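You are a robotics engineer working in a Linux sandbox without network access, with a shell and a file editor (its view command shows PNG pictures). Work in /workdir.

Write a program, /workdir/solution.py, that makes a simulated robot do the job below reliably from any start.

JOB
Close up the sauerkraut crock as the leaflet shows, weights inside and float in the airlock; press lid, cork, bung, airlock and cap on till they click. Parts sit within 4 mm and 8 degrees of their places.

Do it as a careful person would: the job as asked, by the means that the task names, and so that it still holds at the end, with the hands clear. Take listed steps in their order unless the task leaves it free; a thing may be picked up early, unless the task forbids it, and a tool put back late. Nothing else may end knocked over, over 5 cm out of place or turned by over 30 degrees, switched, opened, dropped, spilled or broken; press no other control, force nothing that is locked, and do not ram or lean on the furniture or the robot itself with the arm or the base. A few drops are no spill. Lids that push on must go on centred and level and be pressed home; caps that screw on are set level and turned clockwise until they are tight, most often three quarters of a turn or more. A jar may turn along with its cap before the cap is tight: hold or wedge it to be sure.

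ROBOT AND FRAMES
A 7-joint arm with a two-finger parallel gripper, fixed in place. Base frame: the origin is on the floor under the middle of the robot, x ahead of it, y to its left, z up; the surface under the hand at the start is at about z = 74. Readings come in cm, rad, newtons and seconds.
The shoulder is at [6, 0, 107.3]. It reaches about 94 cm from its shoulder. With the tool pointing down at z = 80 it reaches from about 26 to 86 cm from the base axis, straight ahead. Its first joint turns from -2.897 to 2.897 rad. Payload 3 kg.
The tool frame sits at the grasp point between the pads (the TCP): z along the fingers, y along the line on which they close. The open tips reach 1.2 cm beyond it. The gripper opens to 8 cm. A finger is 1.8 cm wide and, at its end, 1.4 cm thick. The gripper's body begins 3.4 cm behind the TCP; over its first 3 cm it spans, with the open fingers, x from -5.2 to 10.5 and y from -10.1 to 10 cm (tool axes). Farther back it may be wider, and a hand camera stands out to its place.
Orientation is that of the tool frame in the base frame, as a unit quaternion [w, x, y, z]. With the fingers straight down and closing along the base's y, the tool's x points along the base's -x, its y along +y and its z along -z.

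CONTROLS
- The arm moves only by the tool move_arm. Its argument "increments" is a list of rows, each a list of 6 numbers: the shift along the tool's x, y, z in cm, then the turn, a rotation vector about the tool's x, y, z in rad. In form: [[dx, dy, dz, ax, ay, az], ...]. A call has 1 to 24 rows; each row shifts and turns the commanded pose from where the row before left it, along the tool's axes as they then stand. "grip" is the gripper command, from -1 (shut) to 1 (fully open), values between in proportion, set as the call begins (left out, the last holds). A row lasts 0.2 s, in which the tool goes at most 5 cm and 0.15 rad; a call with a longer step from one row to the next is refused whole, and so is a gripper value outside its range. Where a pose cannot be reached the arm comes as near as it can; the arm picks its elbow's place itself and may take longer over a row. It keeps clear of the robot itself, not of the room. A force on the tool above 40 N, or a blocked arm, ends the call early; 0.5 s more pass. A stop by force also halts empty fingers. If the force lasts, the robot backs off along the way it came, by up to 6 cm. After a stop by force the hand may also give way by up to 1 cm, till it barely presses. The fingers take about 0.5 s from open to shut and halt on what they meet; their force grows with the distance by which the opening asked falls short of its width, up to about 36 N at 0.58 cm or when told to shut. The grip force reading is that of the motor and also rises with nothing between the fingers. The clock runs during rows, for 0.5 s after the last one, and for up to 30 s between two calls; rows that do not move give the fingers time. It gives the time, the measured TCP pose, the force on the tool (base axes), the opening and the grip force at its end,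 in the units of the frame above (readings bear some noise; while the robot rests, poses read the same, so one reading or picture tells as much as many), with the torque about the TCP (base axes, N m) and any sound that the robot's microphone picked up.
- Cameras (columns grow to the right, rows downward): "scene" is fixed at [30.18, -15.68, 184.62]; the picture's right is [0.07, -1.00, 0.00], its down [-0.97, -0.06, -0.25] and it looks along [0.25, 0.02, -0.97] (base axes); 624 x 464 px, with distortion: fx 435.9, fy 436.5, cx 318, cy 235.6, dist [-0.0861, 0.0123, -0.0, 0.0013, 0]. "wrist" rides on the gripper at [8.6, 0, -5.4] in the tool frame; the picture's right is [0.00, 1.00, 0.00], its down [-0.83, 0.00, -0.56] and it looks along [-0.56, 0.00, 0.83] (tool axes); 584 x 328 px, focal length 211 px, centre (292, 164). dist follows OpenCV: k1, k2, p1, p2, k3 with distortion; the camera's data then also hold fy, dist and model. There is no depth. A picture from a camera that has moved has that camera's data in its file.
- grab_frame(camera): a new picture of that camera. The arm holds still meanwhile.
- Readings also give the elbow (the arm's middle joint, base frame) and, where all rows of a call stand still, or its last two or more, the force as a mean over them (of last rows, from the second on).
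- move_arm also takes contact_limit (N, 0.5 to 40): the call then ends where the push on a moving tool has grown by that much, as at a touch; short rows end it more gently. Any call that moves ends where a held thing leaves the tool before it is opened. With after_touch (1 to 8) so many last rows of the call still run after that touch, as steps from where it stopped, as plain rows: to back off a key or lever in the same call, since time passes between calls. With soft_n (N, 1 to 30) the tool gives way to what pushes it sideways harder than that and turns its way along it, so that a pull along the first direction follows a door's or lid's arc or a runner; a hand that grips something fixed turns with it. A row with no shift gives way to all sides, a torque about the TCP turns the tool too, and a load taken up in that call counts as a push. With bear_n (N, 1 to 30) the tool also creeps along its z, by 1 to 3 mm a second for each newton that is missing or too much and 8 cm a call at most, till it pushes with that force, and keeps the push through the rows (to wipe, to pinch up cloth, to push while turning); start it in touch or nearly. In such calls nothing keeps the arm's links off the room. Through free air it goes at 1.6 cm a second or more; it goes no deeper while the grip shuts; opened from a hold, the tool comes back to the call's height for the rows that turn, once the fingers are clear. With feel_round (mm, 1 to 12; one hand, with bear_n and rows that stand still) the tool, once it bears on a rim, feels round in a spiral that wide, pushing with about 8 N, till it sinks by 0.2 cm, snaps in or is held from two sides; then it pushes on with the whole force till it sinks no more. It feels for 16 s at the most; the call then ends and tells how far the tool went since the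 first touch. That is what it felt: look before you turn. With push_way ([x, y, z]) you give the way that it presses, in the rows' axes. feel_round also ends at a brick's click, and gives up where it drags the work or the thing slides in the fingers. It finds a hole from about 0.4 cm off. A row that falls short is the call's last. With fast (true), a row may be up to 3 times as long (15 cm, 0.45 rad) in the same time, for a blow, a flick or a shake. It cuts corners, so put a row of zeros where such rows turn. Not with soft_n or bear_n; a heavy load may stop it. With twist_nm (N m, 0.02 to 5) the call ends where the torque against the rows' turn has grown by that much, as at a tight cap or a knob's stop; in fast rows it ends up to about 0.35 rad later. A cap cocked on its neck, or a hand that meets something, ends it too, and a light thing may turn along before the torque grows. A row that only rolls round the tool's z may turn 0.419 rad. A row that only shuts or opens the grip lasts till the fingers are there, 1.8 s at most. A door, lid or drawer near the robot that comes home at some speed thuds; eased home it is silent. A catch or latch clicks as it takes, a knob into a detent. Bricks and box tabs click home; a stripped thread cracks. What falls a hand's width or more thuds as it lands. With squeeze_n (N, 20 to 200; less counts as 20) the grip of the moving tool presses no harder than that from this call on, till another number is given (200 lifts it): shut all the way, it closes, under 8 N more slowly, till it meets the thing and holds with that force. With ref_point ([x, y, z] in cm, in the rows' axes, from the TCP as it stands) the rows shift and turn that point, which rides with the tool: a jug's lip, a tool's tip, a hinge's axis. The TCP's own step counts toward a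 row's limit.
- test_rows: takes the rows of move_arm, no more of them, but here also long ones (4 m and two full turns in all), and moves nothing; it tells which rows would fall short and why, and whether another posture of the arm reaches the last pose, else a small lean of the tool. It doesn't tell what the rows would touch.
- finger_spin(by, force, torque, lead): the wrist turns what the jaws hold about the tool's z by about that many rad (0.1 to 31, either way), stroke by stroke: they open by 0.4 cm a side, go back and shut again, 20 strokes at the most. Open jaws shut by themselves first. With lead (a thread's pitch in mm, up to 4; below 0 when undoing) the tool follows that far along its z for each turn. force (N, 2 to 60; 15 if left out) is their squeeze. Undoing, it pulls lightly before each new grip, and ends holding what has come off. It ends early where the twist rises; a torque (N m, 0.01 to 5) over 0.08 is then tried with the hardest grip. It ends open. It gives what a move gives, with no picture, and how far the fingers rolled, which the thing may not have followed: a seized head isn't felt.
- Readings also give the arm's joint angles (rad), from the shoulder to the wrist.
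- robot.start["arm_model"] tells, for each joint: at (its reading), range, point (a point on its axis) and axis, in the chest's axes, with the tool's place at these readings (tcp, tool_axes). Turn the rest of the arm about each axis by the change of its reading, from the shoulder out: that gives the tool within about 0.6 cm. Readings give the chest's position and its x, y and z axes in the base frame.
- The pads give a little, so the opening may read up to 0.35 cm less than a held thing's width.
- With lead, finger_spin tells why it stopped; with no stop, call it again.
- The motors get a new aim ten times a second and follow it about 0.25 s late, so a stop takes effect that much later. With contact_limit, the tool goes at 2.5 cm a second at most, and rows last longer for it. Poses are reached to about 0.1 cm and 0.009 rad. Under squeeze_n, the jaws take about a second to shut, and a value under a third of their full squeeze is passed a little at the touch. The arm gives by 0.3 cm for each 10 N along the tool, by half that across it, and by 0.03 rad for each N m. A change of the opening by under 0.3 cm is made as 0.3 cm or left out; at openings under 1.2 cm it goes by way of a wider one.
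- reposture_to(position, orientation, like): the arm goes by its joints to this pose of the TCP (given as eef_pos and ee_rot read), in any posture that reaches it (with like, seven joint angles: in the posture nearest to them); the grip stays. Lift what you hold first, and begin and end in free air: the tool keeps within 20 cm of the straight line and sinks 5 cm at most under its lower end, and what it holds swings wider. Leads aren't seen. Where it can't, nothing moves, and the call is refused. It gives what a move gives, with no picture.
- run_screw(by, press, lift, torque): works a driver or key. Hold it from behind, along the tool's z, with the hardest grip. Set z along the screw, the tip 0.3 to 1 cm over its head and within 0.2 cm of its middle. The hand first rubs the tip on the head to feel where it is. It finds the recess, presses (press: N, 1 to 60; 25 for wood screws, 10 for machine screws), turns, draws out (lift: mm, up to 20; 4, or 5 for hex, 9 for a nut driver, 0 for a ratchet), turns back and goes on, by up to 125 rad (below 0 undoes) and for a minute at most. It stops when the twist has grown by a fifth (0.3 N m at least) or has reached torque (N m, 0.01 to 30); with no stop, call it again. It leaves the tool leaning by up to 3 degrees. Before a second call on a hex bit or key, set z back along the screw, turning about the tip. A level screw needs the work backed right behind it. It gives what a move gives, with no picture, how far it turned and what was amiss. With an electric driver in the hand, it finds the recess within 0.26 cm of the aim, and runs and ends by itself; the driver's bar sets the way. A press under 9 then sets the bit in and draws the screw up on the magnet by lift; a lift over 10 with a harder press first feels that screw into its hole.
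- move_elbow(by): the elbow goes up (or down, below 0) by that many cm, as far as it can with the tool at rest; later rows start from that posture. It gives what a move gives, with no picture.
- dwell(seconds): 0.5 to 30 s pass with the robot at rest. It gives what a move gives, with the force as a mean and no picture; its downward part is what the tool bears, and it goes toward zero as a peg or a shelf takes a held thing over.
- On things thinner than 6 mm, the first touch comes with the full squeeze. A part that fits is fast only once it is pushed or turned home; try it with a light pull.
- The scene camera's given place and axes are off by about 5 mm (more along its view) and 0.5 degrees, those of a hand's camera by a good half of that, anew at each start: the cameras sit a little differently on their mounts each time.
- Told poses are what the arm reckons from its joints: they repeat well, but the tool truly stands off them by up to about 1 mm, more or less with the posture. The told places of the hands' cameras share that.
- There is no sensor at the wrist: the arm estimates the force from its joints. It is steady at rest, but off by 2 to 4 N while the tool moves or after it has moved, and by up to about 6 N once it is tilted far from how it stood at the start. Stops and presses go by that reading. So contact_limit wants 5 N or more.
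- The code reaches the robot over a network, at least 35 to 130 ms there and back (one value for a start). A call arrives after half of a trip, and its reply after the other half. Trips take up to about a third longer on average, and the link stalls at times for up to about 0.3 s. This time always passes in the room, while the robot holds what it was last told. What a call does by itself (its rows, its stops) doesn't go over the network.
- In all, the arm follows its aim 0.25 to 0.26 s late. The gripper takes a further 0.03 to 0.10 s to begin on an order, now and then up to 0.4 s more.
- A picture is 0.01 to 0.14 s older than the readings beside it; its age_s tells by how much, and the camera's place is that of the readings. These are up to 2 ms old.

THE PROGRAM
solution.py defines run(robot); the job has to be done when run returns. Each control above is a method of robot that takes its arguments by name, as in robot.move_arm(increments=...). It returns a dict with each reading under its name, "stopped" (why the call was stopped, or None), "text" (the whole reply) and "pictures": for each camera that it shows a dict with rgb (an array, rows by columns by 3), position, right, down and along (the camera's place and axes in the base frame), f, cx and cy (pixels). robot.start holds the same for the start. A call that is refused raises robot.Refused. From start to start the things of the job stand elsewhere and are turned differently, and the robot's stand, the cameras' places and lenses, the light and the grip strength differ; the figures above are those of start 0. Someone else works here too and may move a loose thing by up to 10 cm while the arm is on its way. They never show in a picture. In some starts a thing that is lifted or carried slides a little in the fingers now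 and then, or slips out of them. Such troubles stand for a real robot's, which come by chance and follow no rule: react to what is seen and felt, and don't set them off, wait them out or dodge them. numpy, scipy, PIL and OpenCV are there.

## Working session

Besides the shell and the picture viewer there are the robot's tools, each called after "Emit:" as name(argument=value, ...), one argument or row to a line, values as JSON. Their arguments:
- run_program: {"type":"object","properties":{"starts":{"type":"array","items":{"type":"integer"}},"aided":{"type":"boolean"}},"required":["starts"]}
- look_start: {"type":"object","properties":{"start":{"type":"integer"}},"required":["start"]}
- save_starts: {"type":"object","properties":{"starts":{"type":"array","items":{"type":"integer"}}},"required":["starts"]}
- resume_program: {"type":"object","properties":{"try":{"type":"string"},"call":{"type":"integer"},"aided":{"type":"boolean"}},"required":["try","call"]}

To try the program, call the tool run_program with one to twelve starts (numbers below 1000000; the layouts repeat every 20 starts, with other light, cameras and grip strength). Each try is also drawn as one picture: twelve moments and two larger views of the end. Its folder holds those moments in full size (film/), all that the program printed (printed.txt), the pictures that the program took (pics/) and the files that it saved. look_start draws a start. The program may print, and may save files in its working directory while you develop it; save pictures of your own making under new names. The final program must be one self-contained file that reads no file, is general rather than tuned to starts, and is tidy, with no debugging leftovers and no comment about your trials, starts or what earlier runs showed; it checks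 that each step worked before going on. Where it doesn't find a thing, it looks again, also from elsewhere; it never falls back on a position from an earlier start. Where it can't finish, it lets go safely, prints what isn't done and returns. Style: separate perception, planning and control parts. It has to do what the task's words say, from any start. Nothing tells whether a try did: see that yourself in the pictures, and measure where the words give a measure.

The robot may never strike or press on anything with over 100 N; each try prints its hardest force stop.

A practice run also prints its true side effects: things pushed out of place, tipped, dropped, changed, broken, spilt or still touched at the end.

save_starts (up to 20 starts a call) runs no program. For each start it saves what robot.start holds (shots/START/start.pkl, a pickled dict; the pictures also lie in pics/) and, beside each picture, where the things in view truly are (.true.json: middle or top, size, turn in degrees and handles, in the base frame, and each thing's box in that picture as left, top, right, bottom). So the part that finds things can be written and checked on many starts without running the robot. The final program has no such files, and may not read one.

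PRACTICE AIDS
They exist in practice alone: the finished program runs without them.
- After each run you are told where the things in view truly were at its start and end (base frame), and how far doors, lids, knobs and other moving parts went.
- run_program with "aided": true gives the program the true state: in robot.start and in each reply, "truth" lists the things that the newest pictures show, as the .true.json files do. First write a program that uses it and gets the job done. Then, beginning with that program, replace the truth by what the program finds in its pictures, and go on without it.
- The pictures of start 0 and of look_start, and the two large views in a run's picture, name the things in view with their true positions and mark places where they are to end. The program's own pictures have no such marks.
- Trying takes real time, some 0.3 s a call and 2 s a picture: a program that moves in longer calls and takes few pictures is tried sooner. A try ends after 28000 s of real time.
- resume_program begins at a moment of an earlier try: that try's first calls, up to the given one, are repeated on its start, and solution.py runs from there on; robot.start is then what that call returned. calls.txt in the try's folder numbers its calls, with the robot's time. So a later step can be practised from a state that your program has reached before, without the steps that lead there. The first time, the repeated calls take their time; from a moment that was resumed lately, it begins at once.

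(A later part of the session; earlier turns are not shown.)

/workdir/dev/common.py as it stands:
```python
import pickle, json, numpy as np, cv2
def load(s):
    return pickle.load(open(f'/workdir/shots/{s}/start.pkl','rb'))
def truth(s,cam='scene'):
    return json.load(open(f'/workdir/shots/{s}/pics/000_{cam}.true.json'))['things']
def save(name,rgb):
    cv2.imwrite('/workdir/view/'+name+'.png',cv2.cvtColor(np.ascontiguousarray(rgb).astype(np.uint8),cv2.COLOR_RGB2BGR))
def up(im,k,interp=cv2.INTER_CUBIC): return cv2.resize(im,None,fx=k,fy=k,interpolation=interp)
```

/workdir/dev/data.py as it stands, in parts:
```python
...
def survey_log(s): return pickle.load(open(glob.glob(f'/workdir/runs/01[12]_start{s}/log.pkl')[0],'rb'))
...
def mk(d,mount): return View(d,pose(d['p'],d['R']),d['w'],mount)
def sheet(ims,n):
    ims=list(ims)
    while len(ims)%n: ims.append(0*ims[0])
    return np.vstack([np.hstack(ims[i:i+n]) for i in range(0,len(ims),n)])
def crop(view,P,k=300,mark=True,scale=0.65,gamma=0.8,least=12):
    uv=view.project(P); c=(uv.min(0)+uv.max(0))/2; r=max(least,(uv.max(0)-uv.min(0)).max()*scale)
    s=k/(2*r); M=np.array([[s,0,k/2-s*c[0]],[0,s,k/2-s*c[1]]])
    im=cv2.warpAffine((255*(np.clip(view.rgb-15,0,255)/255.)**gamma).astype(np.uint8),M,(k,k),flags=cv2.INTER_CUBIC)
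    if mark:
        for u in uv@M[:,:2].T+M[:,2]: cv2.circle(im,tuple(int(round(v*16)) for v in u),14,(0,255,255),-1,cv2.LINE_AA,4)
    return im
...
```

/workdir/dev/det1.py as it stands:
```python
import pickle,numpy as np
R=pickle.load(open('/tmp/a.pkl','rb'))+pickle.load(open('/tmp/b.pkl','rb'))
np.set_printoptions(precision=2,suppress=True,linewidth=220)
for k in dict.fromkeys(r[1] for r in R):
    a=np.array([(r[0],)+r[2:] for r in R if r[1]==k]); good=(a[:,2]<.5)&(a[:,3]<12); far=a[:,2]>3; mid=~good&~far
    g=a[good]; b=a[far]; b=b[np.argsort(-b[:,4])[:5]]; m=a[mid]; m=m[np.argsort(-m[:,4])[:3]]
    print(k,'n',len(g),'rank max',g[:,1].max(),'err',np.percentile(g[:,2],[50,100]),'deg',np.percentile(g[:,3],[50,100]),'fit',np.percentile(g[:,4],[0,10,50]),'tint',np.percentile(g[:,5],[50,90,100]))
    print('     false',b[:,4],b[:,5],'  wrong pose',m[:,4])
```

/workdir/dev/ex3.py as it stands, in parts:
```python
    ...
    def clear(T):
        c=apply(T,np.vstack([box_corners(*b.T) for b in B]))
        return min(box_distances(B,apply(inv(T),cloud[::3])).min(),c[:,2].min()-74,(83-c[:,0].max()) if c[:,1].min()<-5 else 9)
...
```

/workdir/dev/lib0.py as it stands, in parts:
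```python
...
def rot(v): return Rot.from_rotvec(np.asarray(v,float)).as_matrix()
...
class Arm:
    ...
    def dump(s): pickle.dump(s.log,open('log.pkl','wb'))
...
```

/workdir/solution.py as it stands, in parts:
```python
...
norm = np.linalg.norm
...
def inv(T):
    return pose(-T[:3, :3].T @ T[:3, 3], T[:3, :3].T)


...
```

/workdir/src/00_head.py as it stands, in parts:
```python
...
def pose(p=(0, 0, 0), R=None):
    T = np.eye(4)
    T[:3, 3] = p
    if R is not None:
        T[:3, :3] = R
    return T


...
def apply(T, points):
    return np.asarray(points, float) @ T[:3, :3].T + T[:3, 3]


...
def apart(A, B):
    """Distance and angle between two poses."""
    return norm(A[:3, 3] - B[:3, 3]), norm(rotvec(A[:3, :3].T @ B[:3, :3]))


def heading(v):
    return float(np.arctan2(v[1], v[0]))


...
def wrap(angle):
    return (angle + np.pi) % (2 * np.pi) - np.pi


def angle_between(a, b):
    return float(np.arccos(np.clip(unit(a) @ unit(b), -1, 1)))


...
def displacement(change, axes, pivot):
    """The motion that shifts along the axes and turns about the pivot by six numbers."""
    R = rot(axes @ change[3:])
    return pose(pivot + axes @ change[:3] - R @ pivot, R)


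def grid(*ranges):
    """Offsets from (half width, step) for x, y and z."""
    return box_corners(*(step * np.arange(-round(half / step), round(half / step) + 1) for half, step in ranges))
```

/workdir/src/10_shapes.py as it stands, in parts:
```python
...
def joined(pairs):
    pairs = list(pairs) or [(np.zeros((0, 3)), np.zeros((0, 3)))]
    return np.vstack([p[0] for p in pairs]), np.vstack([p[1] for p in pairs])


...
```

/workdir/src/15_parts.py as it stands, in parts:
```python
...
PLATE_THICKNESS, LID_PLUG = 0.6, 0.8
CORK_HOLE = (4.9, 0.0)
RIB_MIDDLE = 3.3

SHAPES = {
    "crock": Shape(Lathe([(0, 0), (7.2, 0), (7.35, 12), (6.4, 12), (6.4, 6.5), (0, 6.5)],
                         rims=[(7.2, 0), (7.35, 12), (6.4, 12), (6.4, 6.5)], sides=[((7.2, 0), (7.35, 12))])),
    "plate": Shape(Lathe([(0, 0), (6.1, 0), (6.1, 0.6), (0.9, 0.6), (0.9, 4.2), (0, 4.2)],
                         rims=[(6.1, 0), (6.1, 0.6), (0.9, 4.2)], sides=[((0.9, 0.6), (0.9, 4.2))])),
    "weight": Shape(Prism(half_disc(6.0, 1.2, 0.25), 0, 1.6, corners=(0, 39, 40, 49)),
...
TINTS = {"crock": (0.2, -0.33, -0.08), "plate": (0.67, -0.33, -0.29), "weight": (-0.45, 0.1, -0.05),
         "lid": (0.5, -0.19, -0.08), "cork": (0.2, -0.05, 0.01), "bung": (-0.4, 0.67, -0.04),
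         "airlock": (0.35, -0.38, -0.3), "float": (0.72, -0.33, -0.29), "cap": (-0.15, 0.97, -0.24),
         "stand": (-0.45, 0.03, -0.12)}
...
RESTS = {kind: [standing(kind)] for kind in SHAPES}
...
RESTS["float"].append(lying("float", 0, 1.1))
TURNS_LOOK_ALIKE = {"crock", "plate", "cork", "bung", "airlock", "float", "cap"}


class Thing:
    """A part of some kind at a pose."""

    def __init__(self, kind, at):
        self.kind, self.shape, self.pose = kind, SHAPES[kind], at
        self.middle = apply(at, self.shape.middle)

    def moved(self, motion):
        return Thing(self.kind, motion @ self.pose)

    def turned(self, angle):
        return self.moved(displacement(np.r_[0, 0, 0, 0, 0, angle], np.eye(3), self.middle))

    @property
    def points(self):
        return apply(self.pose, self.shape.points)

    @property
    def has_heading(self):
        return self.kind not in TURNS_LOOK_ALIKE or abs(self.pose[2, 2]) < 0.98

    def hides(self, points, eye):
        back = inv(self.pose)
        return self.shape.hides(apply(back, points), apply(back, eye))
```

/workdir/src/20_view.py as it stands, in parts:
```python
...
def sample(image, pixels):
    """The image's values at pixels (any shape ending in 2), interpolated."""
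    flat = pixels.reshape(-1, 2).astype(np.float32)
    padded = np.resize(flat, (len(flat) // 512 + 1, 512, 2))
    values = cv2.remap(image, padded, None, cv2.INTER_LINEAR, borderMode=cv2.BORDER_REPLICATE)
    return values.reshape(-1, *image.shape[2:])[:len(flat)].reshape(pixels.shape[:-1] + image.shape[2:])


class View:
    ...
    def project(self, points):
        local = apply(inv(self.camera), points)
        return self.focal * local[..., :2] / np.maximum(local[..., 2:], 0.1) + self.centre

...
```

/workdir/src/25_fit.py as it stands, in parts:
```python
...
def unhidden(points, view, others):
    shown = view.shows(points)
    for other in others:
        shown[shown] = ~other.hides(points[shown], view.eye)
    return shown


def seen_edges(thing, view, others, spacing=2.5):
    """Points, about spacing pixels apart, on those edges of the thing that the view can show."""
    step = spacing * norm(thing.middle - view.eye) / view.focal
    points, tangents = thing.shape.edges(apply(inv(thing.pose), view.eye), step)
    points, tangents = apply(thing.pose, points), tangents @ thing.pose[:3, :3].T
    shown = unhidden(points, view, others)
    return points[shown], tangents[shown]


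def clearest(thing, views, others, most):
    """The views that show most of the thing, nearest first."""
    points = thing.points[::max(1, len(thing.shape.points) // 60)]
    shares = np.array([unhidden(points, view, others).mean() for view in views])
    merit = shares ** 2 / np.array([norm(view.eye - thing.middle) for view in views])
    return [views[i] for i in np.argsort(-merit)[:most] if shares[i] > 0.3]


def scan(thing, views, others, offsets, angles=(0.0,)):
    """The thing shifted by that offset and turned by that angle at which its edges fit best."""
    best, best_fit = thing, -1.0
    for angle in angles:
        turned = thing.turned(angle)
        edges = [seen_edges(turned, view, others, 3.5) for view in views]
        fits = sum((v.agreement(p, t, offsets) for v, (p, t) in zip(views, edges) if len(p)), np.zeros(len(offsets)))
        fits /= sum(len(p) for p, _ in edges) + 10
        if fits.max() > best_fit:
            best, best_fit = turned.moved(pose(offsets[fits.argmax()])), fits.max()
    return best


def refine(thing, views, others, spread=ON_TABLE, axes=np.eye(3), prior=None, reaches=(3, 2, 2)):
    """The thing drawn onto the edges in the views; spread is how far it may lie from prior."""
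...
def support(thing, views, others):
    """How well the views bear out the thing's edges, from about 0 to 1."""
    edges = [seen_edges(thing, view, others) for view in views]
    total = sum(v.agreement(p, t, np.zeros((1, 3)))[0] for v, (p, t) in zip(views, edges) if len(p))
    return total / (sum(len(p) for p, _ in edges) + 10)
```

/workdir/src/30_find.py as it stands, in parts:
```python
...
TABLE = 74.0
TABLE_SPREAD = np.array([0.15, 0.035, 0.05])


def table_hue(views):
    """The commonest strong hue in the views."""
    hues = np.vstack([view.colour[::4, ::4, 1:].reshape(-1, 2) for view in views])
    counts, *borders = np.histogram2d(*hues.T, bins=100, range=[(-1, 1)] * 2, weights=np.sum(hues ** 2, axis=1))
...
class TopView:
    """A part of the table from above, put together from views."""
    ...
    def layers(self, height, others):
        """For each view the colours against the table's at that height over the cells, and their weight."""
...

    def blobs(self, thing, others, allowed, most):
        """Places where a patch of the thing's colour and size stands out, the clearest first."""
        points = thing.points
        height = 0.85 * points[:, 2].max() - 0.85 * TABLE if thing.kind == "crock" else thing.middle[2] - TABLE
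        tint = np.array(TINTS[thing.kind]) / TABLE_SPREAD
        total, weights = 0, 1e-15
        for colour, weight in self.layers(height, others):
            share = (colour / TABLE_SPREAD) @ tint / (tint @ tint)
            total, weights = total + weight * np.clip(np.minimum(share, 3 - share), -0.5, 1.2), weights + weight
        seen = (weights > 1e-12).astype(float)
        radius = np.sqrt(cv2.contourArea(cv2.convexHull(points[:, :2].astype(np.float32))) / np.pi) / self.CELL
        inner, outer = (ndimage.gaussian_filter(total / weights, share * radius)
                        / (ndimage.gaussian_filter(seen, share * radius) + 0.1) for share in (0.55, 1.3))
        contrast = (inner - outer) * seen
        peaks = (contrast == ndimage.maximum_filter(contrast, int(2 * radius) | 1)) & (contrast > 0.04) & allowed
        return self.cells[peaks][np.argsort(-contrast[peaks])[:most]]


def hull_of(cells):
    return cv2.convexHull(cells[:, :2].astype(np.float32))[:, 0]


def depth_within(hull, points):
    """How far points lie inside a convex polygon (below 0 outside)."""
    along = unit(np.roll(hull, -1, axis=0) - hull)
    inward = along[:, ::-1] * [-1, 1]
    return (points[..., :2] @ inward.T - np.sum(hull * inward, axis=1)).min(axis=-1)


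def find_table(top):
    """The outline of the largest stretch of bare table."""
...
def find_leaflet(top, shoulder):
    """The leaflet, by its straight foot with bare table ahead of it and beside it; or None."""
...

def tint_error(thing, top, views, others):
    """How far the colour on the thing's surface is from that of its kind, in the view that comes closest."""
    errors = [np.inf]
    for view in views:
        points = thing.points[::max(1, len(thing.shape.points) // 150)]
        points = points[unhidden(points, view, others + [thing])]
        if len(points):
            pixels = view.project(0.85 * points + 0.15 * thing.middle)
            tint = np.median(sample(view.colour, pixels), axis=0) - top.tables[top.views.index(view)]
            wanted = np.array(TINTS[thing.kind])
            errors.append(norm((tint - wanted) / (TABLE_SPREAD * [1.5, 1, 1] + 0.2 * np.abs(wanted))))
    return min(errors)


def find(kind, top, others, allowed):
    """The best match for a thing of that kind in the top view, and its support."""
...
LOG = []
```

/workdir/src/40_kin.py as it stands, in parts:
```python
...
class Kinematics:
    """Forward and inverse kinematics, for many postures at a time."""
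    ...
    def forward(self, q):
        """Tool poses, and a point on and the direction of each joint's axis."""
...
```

```bash
cd /workdir/dev; export OMP_NUM_THREADS=1 OPENBLAS_NUM_THREADS=1; cat > det2.py <<'E'
from data import *
import data
cv2.setNumThreads(1)
GT=pickle.load(open('gt.pkl','rb')); ims=[]
for s in (0,13,15):
    L=survey_log(s); V=[mk(d,GT[s][0]) for d in L if d['tag'] in('start','survey')]
    top=TopView(V,table_hue(V),(40,15),85); hull=find_table(top); others=[find_leaflet(top,np.array([6,0,107.3]))]
    allowed=depth_within(hull,top.cells)>2
    G=[Thing(n,T) for n,T in GT[s][1]]
    others+=[g for g in G if g.kind in('crock','lid','plate','stand')]
    W=[g for g in G if g.kind=='weight']
    print(s,[w.middle for w in W],[np.degrees(heading(w.pose[:3,0])) for w in W])
    for r in range(2):
        LOG.clear(); t,f=find('weight',top,others,allowed)
        print('  blobs',top.blobs(Thing('weight',pose(TABLE*Z)@RESTS['weight'][0]),others,allowed,4)[:,:2].tolist())
        for k,tt,ff,te in LOG: print('   ',tt.middle,round(np.degrees(heading(tt.pose[:3,0]))),round(ff,2),round(te,2))
        if t is not None: others.append(t)
    for w in W:
        vs=clearest(w,V,others[:5],3); print('  true support',support(w,vs,others[:5]))
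        ims+=[crop(v,seen_edges(w,v,others[:5])[0],200,mark=False) for v in vs]
save('t',sheet(ims,6))
E
python det2.py
```

```text
0 [array([ 52.962, -42.178,  75.507]), array([84.896, -1.807, 75.507])] [np.float64(23.90467134273884), np.float64(-61.07495708082614)]
  blobs [[53.800000000001404, -41.599999999999596], [103.40000000000211, -11.999999999999176], [102.20000000000209, 48.80000000000169], [103.80000000000211, 8.000000000001108]]
    [ 53.048 -42.181  75.557] 24 0.54 0.47
    [104.611  -9.991  75.601] -84 -0.01 2.16
    [101.37   49.254  75.597] 49 0.08 2.2
    [104.396   7.715  75.596] 90 0.08 2.0
  blobs [[103.40000000000211, -11.999999999999176], [102.20000000000209, 48.80000000000169], [103.80000000000211, 8.000000000001108], [37.000000000001165, -10.399999999999153]]
    [104.611  -9.991  75.601] -84 -0.01 2.16
    [101.37   49.254  75.597] 49 0.08 2.2
    [104.396   7.715  75.596] 90 0.08 2.0
    [ 39.108 -11.693  75.599] -122 0.27 3.14
  true support 0.550074663581919
  true support 0.6069029280166013
13 [array([ 65.273, -41.521,  75.526]), array([79.843, 22.528, 75.526])] [np.float64(-104.20242800621382), np.float64(-112.24965256824817)]
  blobs [[65.00000000000156, -40.799999999999585], [100.60000000000207, -59.19999999999985], [103.0000000000021, 1.2000000000010118], [103.40000000000211, 58.400000000001825]]
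    [ 65.253 -41.589  75.588] -104 0.48 0.41
    [102.165 -58.166  75.6  ] 145 0.18 2.13
    [103.511   1.767  75.595] -132 0.08 1.99
    [103.718  58.632  75.595] -52 0.12 2.27
  blobs [[100.60000000000207, -59.19999999999985], [103.0000000000021, 1.2000000000010118], [103.40000000000211, 58.400000000001825], [103.40000000000211, 17.600000000001245]]
    [102.165 -58.166  75.6  ] 145 0.18 2.13
    [103.511   1.767  75.595] -132 0.08 1.99
    [103.718  58.632  75.595] -52 0.12 2.27
    [103.298  15.526  75.607] -137 0.1 2.31
  true support 0.4590388513277624
  true support 0.5132124674786098
15 [array([74.415,  7.373, 75.618]), array([78.7  , 37.521, 75.618])] [np.float64(18.058993269763018), np.float64(145.0754464586061)]
  blobs [[73.40000000000168, 7.600000000001103], [84.60000000000184, 68.00000000000196], [74.2000000000017, 78.80000000000211], [105.40000000000214, 1.2000000000010118]]
    [74.37   7.433 75.564] 18 0.51 0.36
    [83.377 69.441 75.6  ] -89 0.1 2.13
    [75.199 77.595 75.602] -3 0.09 2.09
    [105.556  -0.666  75.594] -44 0.11 2.23
  blobs [[84.60000000000184, 68.00000000000196], [74.2000000000017, 78.80000000000211], [105.40000000000214, 1.2000000000010118], [90.20000000000192, -14.39999999999921]]
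    [83.377 69.441 75.6  ] -89 0.1 2.13
    [75.199 77.595 75.602] -3 0.09 2.09
    [105.556  -0.666  75.594] -44 0.11 2.23
    [ 89.007 -16.155  75.596] 45 0.1 2.3
  true support 0.47189531513404165
  true support 0.5234985764689372
```

View /workdir/view/t.png

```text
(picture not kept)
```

```bash
cd /workdir/dev; cat lib0.py x4lib.py; python - <<'E'
from data import *
S=pickle.load(open('/workdir/shots/0/start.pkl','rb'))
K=Kinematics(S)
q=np.array([[0,0.6,0,1.5,0,1.04,0]])
T,P,A=K.forward(q); print(T[0]); print(P[0]); print(A[0]); print(S.keys()); print({k:v for k,v in S['pictures']['scene'].items() if k!='rgb'})
E
```

```text
import numpy as np, cv2, pickle, time
from scipy.spatial.transform import Rotation as Rot
np.set_printoptions(precision=2,suppress=True,linewidth=200)
def unit(v):
    v=np.asarray(v,float); return v/np.linalg.norm(v)
def q2m(q): return Rot.from_quat([q[1],q[2],q[3],q[0]]).as_matrix()
def m2q(R):
    x,y,z,w=Rot.from_matrix(R).as_quat(); return [float(w),float(x),float(y),float(z)]
def rot(v): return Rot.from_rotvec(np.asarray(v,float)).as_matrix()
def rv(R): return Rot.from_matrix(R).as_rotvec()
def rz(a): return rot([0,0,a])
DOWN=np.diag([-1.,1,-1])
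def tool(yaw,pitch=0,roll=0):
    # yaw: heading; pitch>0 leans the fingers forward along heading
    return rz(yaw)@rot([0,-pitch,0])@rot([roll,0,0])@DOWN
class Kin:
    def __init__(s,start):
        m=start['arm_model']; s.at=np.array(m['at']); s.lo,s.hi=np.array(m['range']).T
        s.c=np.array(start['chest position']); s.pt=np.array(m['point'])+s.c
        s.ax=np.array([unit(a) for a in m['axis']]); s.tcp=np.array(m['tcp'])+s.c
        s.R0=Rot.from_matrix(np.array(m['tool_axes']).T).as_matrix()
    def fk(s,q):
        R=np.eye(3); t=np.zeros(3); P=[];A=[]
        for i in range(7):
            p=R@s.pt[i]+t; a=R@s.ax[i]; P.append(p);A.append(a)
            Q=cv2.Rodrigues(a*(q[i]-s.at[i]))[0]; R=Q@R; t=Q@(t-p)+p
        return R@s.tcp+t,R@s.R0,np.array(P),np.array(A)
    def ik(s,p,R,q0,n=80):
        q=np.array(q0,float)
        for k in range(n):
            x,M,P,A=s.fk(q); e=np.r_[(p-x)/30,cv2.Rodrigues(R@M.T)[0].ravel()]
            if np.linalg.norm(e)<3e-4: return q
            J=np.vstack([np.cross(A,x-P).T/30,A.T])
            d=J.T@np.linalg.solve(J@J.T+1e-3*np.eye(6),e)
            q=np.clip(q+d*min(1,0.3/np.abs(d).max()),s.lo+.03,s.hi-.03)
        return None
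class Arm:
    def __init__(s,robot):
        s.r=robot; s.last=robot.start; s.log=[]; s.truth=robot.start.get('truth')
    @property
    def p(s): return np.array(s.last['eef_pos'])
    @property
    def R(s): return q2m(s.last['ee_rot'])
    @property
    def q(s): return np.array(s.last['joint angles'])
    def take(s,o,tag=''):
        if 'eef_pos' in o: s.last=o
        if o.get('truth'): s.truth=o['truth']
        return o
    def show(s,tag):
        o=s.last
        extra=[l for l in o['text'].split('\n') if not l.startswith(('clock','eef_pos','ee_rot','ft_','gripper_','joint','elbow','chest'))]
        print(tag,'t',o['clock'],'p',o['eef_pos'],'F',o['ft_force'],'T',o['ft_torque'],'w',o['gripper_width'],o['gripper_force'],'stop',o['stopped'],extra)
    def rows(s,p,R,step=4.0,astep=0.12):
        p0,R0=s.p,s.R; w=rv(R0.T@R)
        n=int(max(1,np.ceil(np.linalg.norm(p-p0)/step),np.ceil(np.linalg.norm(w)/astep)))
        return [[float(v) for v in np.r_[(R0@rot(w*i/n)).T@(p-p0)/n,w/n]] for i in range(n)]
    def go(s,p,R=None,step=4.0,astep=0.12,pad=0,**kw):
        p=np.asarray(p,float); R=s.R if R is None else R
        rows=s.rows(p,R,step,astep)+[[0]*6]*pad
        while rows:
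            o=s.take(s.r.move_arm(increments=rows[:24],**kw)); rows=rows[24:]
            if o['stopped']: break
        return o
    def grip(s,w,**kw):
        return s.take(s.r.move_arm(increments=[[0]*6],grip=float(np.clip(w/4-1,-1,1)),**kw))
    def pic(s,tag,cam='wrist'):
        o=s.r.grab_frame(camera=cam)
        if o.get('truth'): s.truth=o['truth']
        d=dict(o['pictures'][cam]); d.update(tag=tag,p=s.p,R=s.R,w=s.last['gripper_width'],truth=o.get('truth'))
        s.log.append(d); return d
    def dump(s): pickle.dump(s.log,open('log.pkl','wb'))
    def thing(s,name,k=0): return [t for t in s.truth if t['name']==name][k]
CAM=np.array([8.6,0,-5.4]); CAMZ=unit([-.56,0,.83])
def view(target,dist,yaw,pitch):
    R=tool(yaw,pitch); return np.asarray(target)-R@(CAM+CAMZ*dist),R
import pickle
NAMES={'sauerkraut crock':'crock','cabbage plate':'plate','crock weight':'weight','airlock float':'float','crock lid':'lid','cork':'cork','rubber bung':'bung','airlock':'airlock','airlock cap':'cap','airlock stand':'stand','leaflet':'leaflet'}
class X4:
    def __init__(s,robot):
        s.r=robot; s.a=Arm(robot); s.K=Kinematics(robot.start)
    def T(s): return pose(s.a.p,s.a.R)
    def tr(s,n,k=0): return [t for t in s.a.truth if NAMES[t['name']]==n][k]
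    def tell(s,*ns):
        for n in ns:
            for t in s.a.truth:
                if NAMES[t['name']]==n: print('      TRUE',n,t['centre'],t['yaw'],t['tilt'],t['foot_top_z'])
    def show(s,tag):
        o=s.a.last
        extra=[l for l in o['text'].split('\n') if not l.startswith(('clock','eef_pos','ee_rot','ft_','gripper_','joint','elbow','chest','stop'))]
        print(tag,'t',o['clock'],'p',o['eef_pos'],'F',o['ft_force'],'w',o['gripper_width'],o['gripper_force'],'stop',(o['stopped'] or '')[:70],extra)
    def go(s,T,tag=None,**kw):
        s.a.go(T[:3,3],T[:3,:3],**kw)
        if tag: s.show(tag)
    def over(s,T,z=100):
        a=s.a; a.go(np.r_[a.p[:2],max(z,a.p[2])]); U=shifted(T,[0,0,z-T[2,3]])
        q=np.repeat(s.K.seeds(T[None]),5,0); q[:,4]=[0,1.2,-1.2,2,-2]; q[:,6]=np.clip(q[:,6]-q[:,4],-3.3,1.8)
        q,g=s.K.inverse([T]*5,q); assert g.any(); q=q[[np.argmin(s.K.strain(q)+99*~g)]]
        q,g=s.K.inverse([U],q)
        a.take(s.r.reposture_to(position=[float(v) for v in U[:3,3]],orientation=m2q(U[:3,:3]),like=[float(v) for v in q[0]]))
    def pick(s,f,w,squeeze=200):
        T=f(); s.over(T); s.a.grip(min(8,w+2)); s.a.pic('pre'); T=f()
        s.go(T@pose([0,0,-6]),pad=2); s.a.pic('pre'); T=f(); s.go(T@pose([0,0,-6]),pad=1)
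        s.go(T,'at',step=0.8,pad=2)
        s.a.take(s.r.move_arm(increments=[[0]*6],grip=-1,squeeze_n=squeeze)); s.show('shut')
        s.go(shifted(s.T(),[0,0,4]),'lifted',step=1,pad=2); s.a.pic('held')
    def down(s,T,deep=1.0,limit=6):
        s.go(shifted(T,[0,0,-deep]),'down',step=0.12,contact_limit=limit)
    def press(s,n=28,**kw):
        way=[float(v) for v in s.a.R.T@-Z]
        s.a.take(s.r.move_arm(increments=[[0]*6]*10,bear_n=n,push_way=way,**kw)); s.show('press')
    def leave(s,w):
        s.a.grip(w); s.show('open'); s.go(s.T()@pose([0,0,-7]),step=1.5,pad=2); s.a.pic('left')
    def thumb(s,p,top,w=0):
        T=pose([p[0],p[1],top+1.28],tool_axes(0)); s.over(T,103); s.a.grip(w); s.go(shifted(T,[0,0,.6]),pad=2); s.down(T); s.press(); s.go(shifted(s.T(),[0,0,7]),pad=2); s.a.pic('pressed')
[[-1.    -0.     0.001 76.77 ]
 [-0.     1.    -0.     0.009]
 [-0.001 -0.    -1.    95.778]
 [ 0.     0.     0.     1.   ]]
[[  5.98    0.    107.31 ]
 [  5.98    0.    107.31 ]
 [ 23.826  -0.005 133.393]
 [ 30.632   0.001 128.735]
 [ 67.945   0.004 116.464]
 [ 67.945   0.004 116.464]
 [ 76.755   0.007 105.778]]
[[ 0.     0.     1.   ]
 [-0.     1.     0.   ]
 [ 0.565 -0.     0.825]
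 [-0.     1.     0.   ]
 [ 0.863  0.    -0.505]
 [-0.     1.    -0.   ]
 [ 0.001 -0.    -1.   ]]
dict_keys(['stopped', 'text', 'clock', 'eef_pos', 'ee_rot', 'ft_force', 'ft_torque', 'gripper_width', 'gripper_force', 'joint angles', 'elbow', 'chest position', 'chest axes', 'pictures', 'arm_model'])
{'position': array([ 30.18, -15.68, 184.62]), 'right': array([ 0.065, -0.998,  0.   ]), 'down': array([-0.966, -0.063, -0.25 ]), 'along': array([ 0.249,  0.016, -0.968]), 'f': 435.9, 'cx': 318.0, 'cy': 235.6, 'fy': 436.5, 'dist': array([-0.086,  0.012, -0.   ,  0.001,  0.   ]), 'model': 'radial', 'age_s': 0.049}
```

```bash
cd /workdir/src; python - <<'E'
import re
s=open('15_parts.py').read()
s=s[s.index('SHAPES = {'):]
s='CORK_HOLE = (4.9, 0.0)\n\n'+s
s=s[:s.index('class Thing:')]+'''class Thing:
    """A part of some kind at a pose."""

    def __init__(self, kind, at, shape=None):
        self.kind, self.shape, self.pose = kind, shape or SHAPES[kind], at
        self.middle = apply(at, self.shape.middle)

    def moved(self, motion):
        return Thing(self.kind, motion @ self.pose, self.shape)

    def turned(self, angle, axis=Z):
        return self.moved(displacement(np.r_[0, 0, 0, angle * axis], np.eye(3), self.middle))

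    @property
    def points(self):
        return apply(self.pose, self.shape.points)

    @property
    def lies(self):
        return abs(self.pose[2, 2]) < 0.5

    @property
    def has_heading(self):
        return self.kind not in ROUND or self.lies

    def hides(self, points, eye):
        back = inv(self.pose)
        return self.shape.hides(apply(back, points), apply(back, eye))

    def edges(self, eye, step):
        points, tangents = self.shape.edges(apply(inv(self.pose), eye), step)
        return apply(self.pose, points), tangents @ self.pose[:3, :3].T


class Assembly:
    """Things that act as one shape. Only the firm ones lend it their edges."""

    def __init__(self, firm, loose):
        self.firm, self.members = firm, firm + loose
        self.points = np.vstack([member.points for member in self.members])
        self.middle = firm[-1].middle * Z
        self.reach = max(member.shape.reach for member in firm)

    def hides(self, points, eye):
        return np.any([member.hides(points, eye) for member in self.members], axis=0)

    def edges(self, eye, step):
        points, tangents = joined(member.edges(eye, step) for member in self.firm)
        seen = ~self.hides(points, eye)
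        return points[seen], tangents[seen]


# The leaflet's steps in their order, with each part's place in the crock's frame.
SEATS = {"plate": pose(6.4 * Z), "first weight": pose(6.9 * Z), "second weight": pose(6.9 * Z, rot(np.pi * Z)),
         "lid": pose(11.2 * Z), "cork": pose((*CORK_HOLE, 13.05)), "bung": pose(13.35 * Z),
         "airlock": pose(14.5 * Z), "float": pose(18.6 * Z), "cap": pose(21.65 * Z)}
CLICKS = {"lid", "cork", "bung", "airlock", "cap"}
SETS_HEADING = {"first weight", "lid"}


def kind_of(name):
    return name.split()[-1]


def crock_with(names, at):
    """The crock at that pose with the named parts fitted."""
    parts = {name: Thing(kind_of(name), SEATS[name]) for name in names}
    crock = Thing("crock", np.eye(4))
    if "lid" in parts:
        return Thing("closed crock", at, Assembly([parts[name] for name in names if name in CLICKS], [crock]))
    return Thing("crock", at, Assembly([crock], list(parts.values())))

'''
s=s.replace('TURNS_LOOK_ALIKE = {','ROUND = {')
open('15_parts.py','w').write(s)

s=open('25_fit.py').read()
s=s.replace('''    points, tangents = thing.shape.edges(apply(inv(thing.pose), view.eye), step)
    points, tangents = apply(thing.pose, points), tangents @ thing.pose[:3, :3].T
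''','''    points, tangents = thing.edges(view.eye, step)
''')
s=s.replace('''def scan(thing, views, others, offsets, angles=(0.0,)):
    """The thing shifted by that offset and turned by that angle at which its edges fit best."""
    best, best_fit = thing, -1.0
    for angle in angles:
        turned = thing.turned(angle)
''','''def scan(thing, views, others, shift, turn, axes=np.eye(3)):
    """The thing where its edges fit best, shifted along the first two axes by up to shift and turned
    about the third by up to turn."""
    step = 1.6 * min(norm(view.eye - thing.middle) / view.focal for view in views)
    offsets = grid((shift, step), (shift, step), (0, 1)) @ axes.T
    best, best_fit = thing, -1.0
    for angle in grid((turn, min(0.2, 3 * step / thing.shape.reach)), (0, 1), (0, 1))[:, 0]:
        turned = thing.turned(angle, axes[:, 2])
''')
s+='''

def match(thing, views, others, shift, turn):
    """A thing that rests about there, fitted to the views, and its support. A lying cork is tried
    both ways round."""
    found = [scan(thing, views, others, shift, turn * thing.has_heading)]
    if thing.lies and thing.kind in ("cork", "bung"):
        found.append(scan(found[0].turned(np.pi), views, others, 0.3, 0.3))
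    found = [refine(each, views, others) for each in found]
    return max(((each, support(each, views, others)) for each in found), key=lambda pair: pair[1])
'''
open('25_fit.py','w').write(s)

s=open('30_find.py').read()
a=s.index('    def blobs'); b=s.index('def hull_of')
s=s[:a]+'''    def blobs(self, thing, others, allowed, by_tint):
        """Places where a patch of the thing's size stands out, by the thing's tint or by any colour."""
        points = thing.points
        height = (0.85 if thing.kind == "crock" else 0.5) * (points[:, 2].max() - TABLE)
        tint = np.array(TINTS[thing.kind]) / TABLE_SPREAD
        total, weights = 0, 1e-15
        for colour, weight in self.layers(height, others):
            if by_tint:
                share = (colour / TABLE_SPREAD) @ tint / (tint @ tint)
                share = np.clip(np.minimum(share, 3 - share), -0.5, 1.2)
            else:
                share = np.minimum(norm(colour / TABLE_SPREAD, axis=2) / 4, 1)
            total, weights = total + weight * share, weights + weight
        seen = (weights > 1e-12).astype(float)
        radius = np.sqrt(cv2.contourArea(hull_of(points)) / np.pi) / self.CELL
        inner, outer = (ndimage.gaussian_filter(total / weights, share * radius)
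                        / (ndimage.gaussian_filter(seen, share * radius) + 0.1) for share in (0.55, 1.3))
        contrast = (inner - outer) * seen
        peaks = (contrast == ndimage.maximum_filter(contrast, int(2 * radius) | 1)) & (contrast > 0.04) & allowed
        return self.cells[peaks][np.argsort(-contrast[peaks])[:5]]


'''+s[b:]
s=s[:s.index('def tint_error')]+'''def tint_error(thing, top, others):
    """How far the colour on the thing's surface is from that of its kind, in the view that comes closest."""
    errors, wanted = [np.inf], np.array(TINTS[thing.kind])
    for view in clearest(thing, top.views, others, 4):
        points = thing.points[::max(1, len(thing.shape.points) // 150)]
        points = points[unhidden(points, view, others + [thing])]
        if len(points):
            pixels = view.project(0.85 * points + 0.15 * thing.middle)
            tint = np.median(sample(view.colour, pixels), axis=0) - top.tables[top.views.index(view)]
            errors.append(norm((tint - wanted) / (TABLE_SPREAD * [1.5, 1, 1] + 0.2 * np.abs(wanted))))
    return min(errors)


def candidates(kind, top, others, allowed):
    """Matches for a thing of that kind, each with its support, less a fine for the wrong colour.
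    Glare can hide the colour of the large glazed parts, so their fine is small."""
    for by_tint, rest in itertools.product((True, False), RESTS[kind]):
        for place in top.blobs(Thing(kind, pose(TABLE * Z) @ rest), others, allowed, by_tint):
            thing = Thing(kind, pose(place) @ rest)
            views = clearest(thing, top.views, others, 3)
            if views:
                thing, fit = match(thing, views, others, 0.8 + 0.2 * thing.shape.reach, np.pi)
                fine = 0.15 * max(tint_error(thing, top, others) - 1.5, 0)
                yield thing, fit - min(fine, 0.1 if thing.shape.reach > 5 else 1)


def find(kind, top, others, allowed):
    """The best match for a thing of that kind in the top view, or None."""
    best, best_fit = None, FAIR_SUPPORT[kind]
    for thing, fit in candidates(kind, top, others, allowed):
        if fit > best_fit:
            best, best_fit = thing, fit
        if fit > FAIR_SUPPORT[kind] + 0.15:
            break
    return best
'''
s=s.replace('''TABLE_SPREAD = np.array([0.15, 0.035, 0.05])
''','''TABLE_SPREAD = np.array([0.15, 0.035, 0.05])

# The least support at which a thing counts as seen; weights and cork are faint against wood.
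FAIR_SUPPORT = {"crock": 0.38, "closed crock": 0.38, "lid": 0.45, "plate": 0.45, "stand": 0.35, "weight": 0.27,
                "airlock": 0.38, "cap": 0.5, "bung": 0.5, "float": 0.5, "cork": 0.3}
''')
open('30_find.py','w').write(s)
E
cd ../dev; cat > det0.py <<'E'
from data import *
import data
cv2.setNumThreads(1)
GT=pickle.load(open('gt.pkl','rb')); ims=[]
ORDER=['crock','lid','plate','stand','weight','weight','airlock','cap','bung','float','cork']
def err(t,th):
    c=[Thing(n,T) for n,T in th if n==t.kind]; g=min(c,key=lambda g:norm(g.middle-t.middle))
    a=angle_between(g.pose[:3,2],t.pose[:3,2]) if t.kind in ROUND else apart(g.pose,t.pose)[1]
    if t.kind=='stand': a=abs(wrap(4*a))/4
    return norm(g.middle-t.middle),np.degrees(a)
res=[]; LOG=[]; c0=data.candidates
def c1(*a):
    for t,f in c0(*a): LOG.append((t,f)); yield t,f
data.candidates=c1
for s in map(int,sys.argv[2:]):
    L=survey_log(s); V=[mk(d,GT[s][0]) for d in L if d['tag'] in('start','survey')]
    t0=time.time(); top=TopView(V,table_hue(V),(40,15),85); hull=find_table(top); others=[find_leaflet(top,np.array([6,0,107.3]))]
    allowed=depth_within(hull,top.cells)>2; line=''
    for k in ORDER:
        LOG.clear(); t=find(k,top,others,allowed)
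        for i,(tt,ff) in enumerate(LOG): res.append((s,k,i,*err(tt,GT[s][1]),ff,0))
        if t is None: line+=f' {k}:NONE'; continue
        e=err(t,GT[s][1]); others.append(t)
        if e[0]>.3 or e[1]>6: line+=f' {k}:{e[0]:.1f}cm/{e[1]:.0f}deg'
    print(s,round(time.time()-t0),'edge %.0f'%min(depth_within(hull,o.middle) for o in others[1:]),line,flush=True)
    pickle.dump((hull,others[0].pose),open(f'/workdir/dev/table{s}.pkl','wb'))
pickle.dump(res,open(sys.argv[1],'wb'))
E
export OMP_NUM_THREADS=1 OPENBLAS_NUM_THREADS=1; python det0.py /tmp/a.pkl 0 1 2 3 4 5 6 7 8 9 & python det0.py /tmp/b.pkl 10 11 12 13 14 15 16 17 18 19; wait; python det1.py | cut -c1-170
```

```text
10 14 edge 24 
0 16 edge 17 
11 11 edge 16 
1 21 edge 13 
12 14 edge 18  cork:0.4cm/0deg
2 10 edge 20 
13 13 edge 18 
3 10 edge 18  lid:0.3cm/0deg
14 10 edge 20 
4 9 edge 18 
15 14 edge 16 
5 15 edge 20 
16 13 edge 18 
6 14 edge 18 
7 12 edge 21 
17 18 edge 18 
18 9 edge 17 
19 9 edge 12 
8 20 edge 12 
9 9 edge 18 
crock n 20 rank max 0.0 err [0.09 0.24] deg [0. 0.] fit [0.68 0.74 0.77] tint [0. 0. 0.]
     false [] []   wrong pose []
lid n 20 rank max 1.0 err [0.09 0.31] deg [0.07 0.44] fit [0.83 0.83 0.85] tint [0. 0. 0.]
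     false [0.18 0.15 0.14 0.14 0.13] [0. 0. 0. 0. 0.]   wrong pose []
plate n 20 rank max 0.0 err [0.1  0.28] deg [0. 0.] fit [0.77 0.78 0.79] tint [0. 0. 0.]
     false [] []   wrong pose []
stand n 20 rank max 0.0 err [0.13 0.24] deg [0.1  0.23] fit [0.57 0.59 0.67] tint [0. 0. 0.]
     false [] []   wrong pose []
weight n 45 rank max 7.0 err [0.09 0.26] deg [0.19 0.73] fit [0.37 0.4  0.49] tint [0. 0. 0.]
     false [0.26 0.19 0.18 0.18 0.16] [0. 0. 0. 0. 0.]   wrong pose []
airlock n 20 rank max 5.0 err [0.12 0.27] deg [0.46 3.21] fit [0.54 0.57 0.61] tint [0. 0. 0.]
     false [-0.28 -0.3  -0.32 -0.81] [0. 0. 0. 0.]   wrong pose [0.24]
cap n 20 rank max 0.0 err [0.09 0.26] deg [0. 0.] fit [0.79 0.82 0.85] tint [0. 0. 0.]
     false [] []   wrong pose []
bung n 20 rank max 0.0 err [0.11 0.26] deg [0. 0.] fit [0.75 0.79 0.81] tint [0. 0. 0.]
     false [] []   wrong pose []
float n 20 rank max 0.0 err [0.12 0.28] deg [0. 0.] fit [0.77 0.79 0.81] tint [0. 0. 0.]
     false [] []   wrong pose []
cork n 27 rank max 13.0 err [0.13 0.37] deg [1.14 3.12] fit [0.33 0.38 0.45] tint [0. 0. 0.]
     false [0.29 0.21 0.15 0.14 0.13] [0. 0. 0. 0. 0.]   wrong pose [0.27 0.27 0.27]
```

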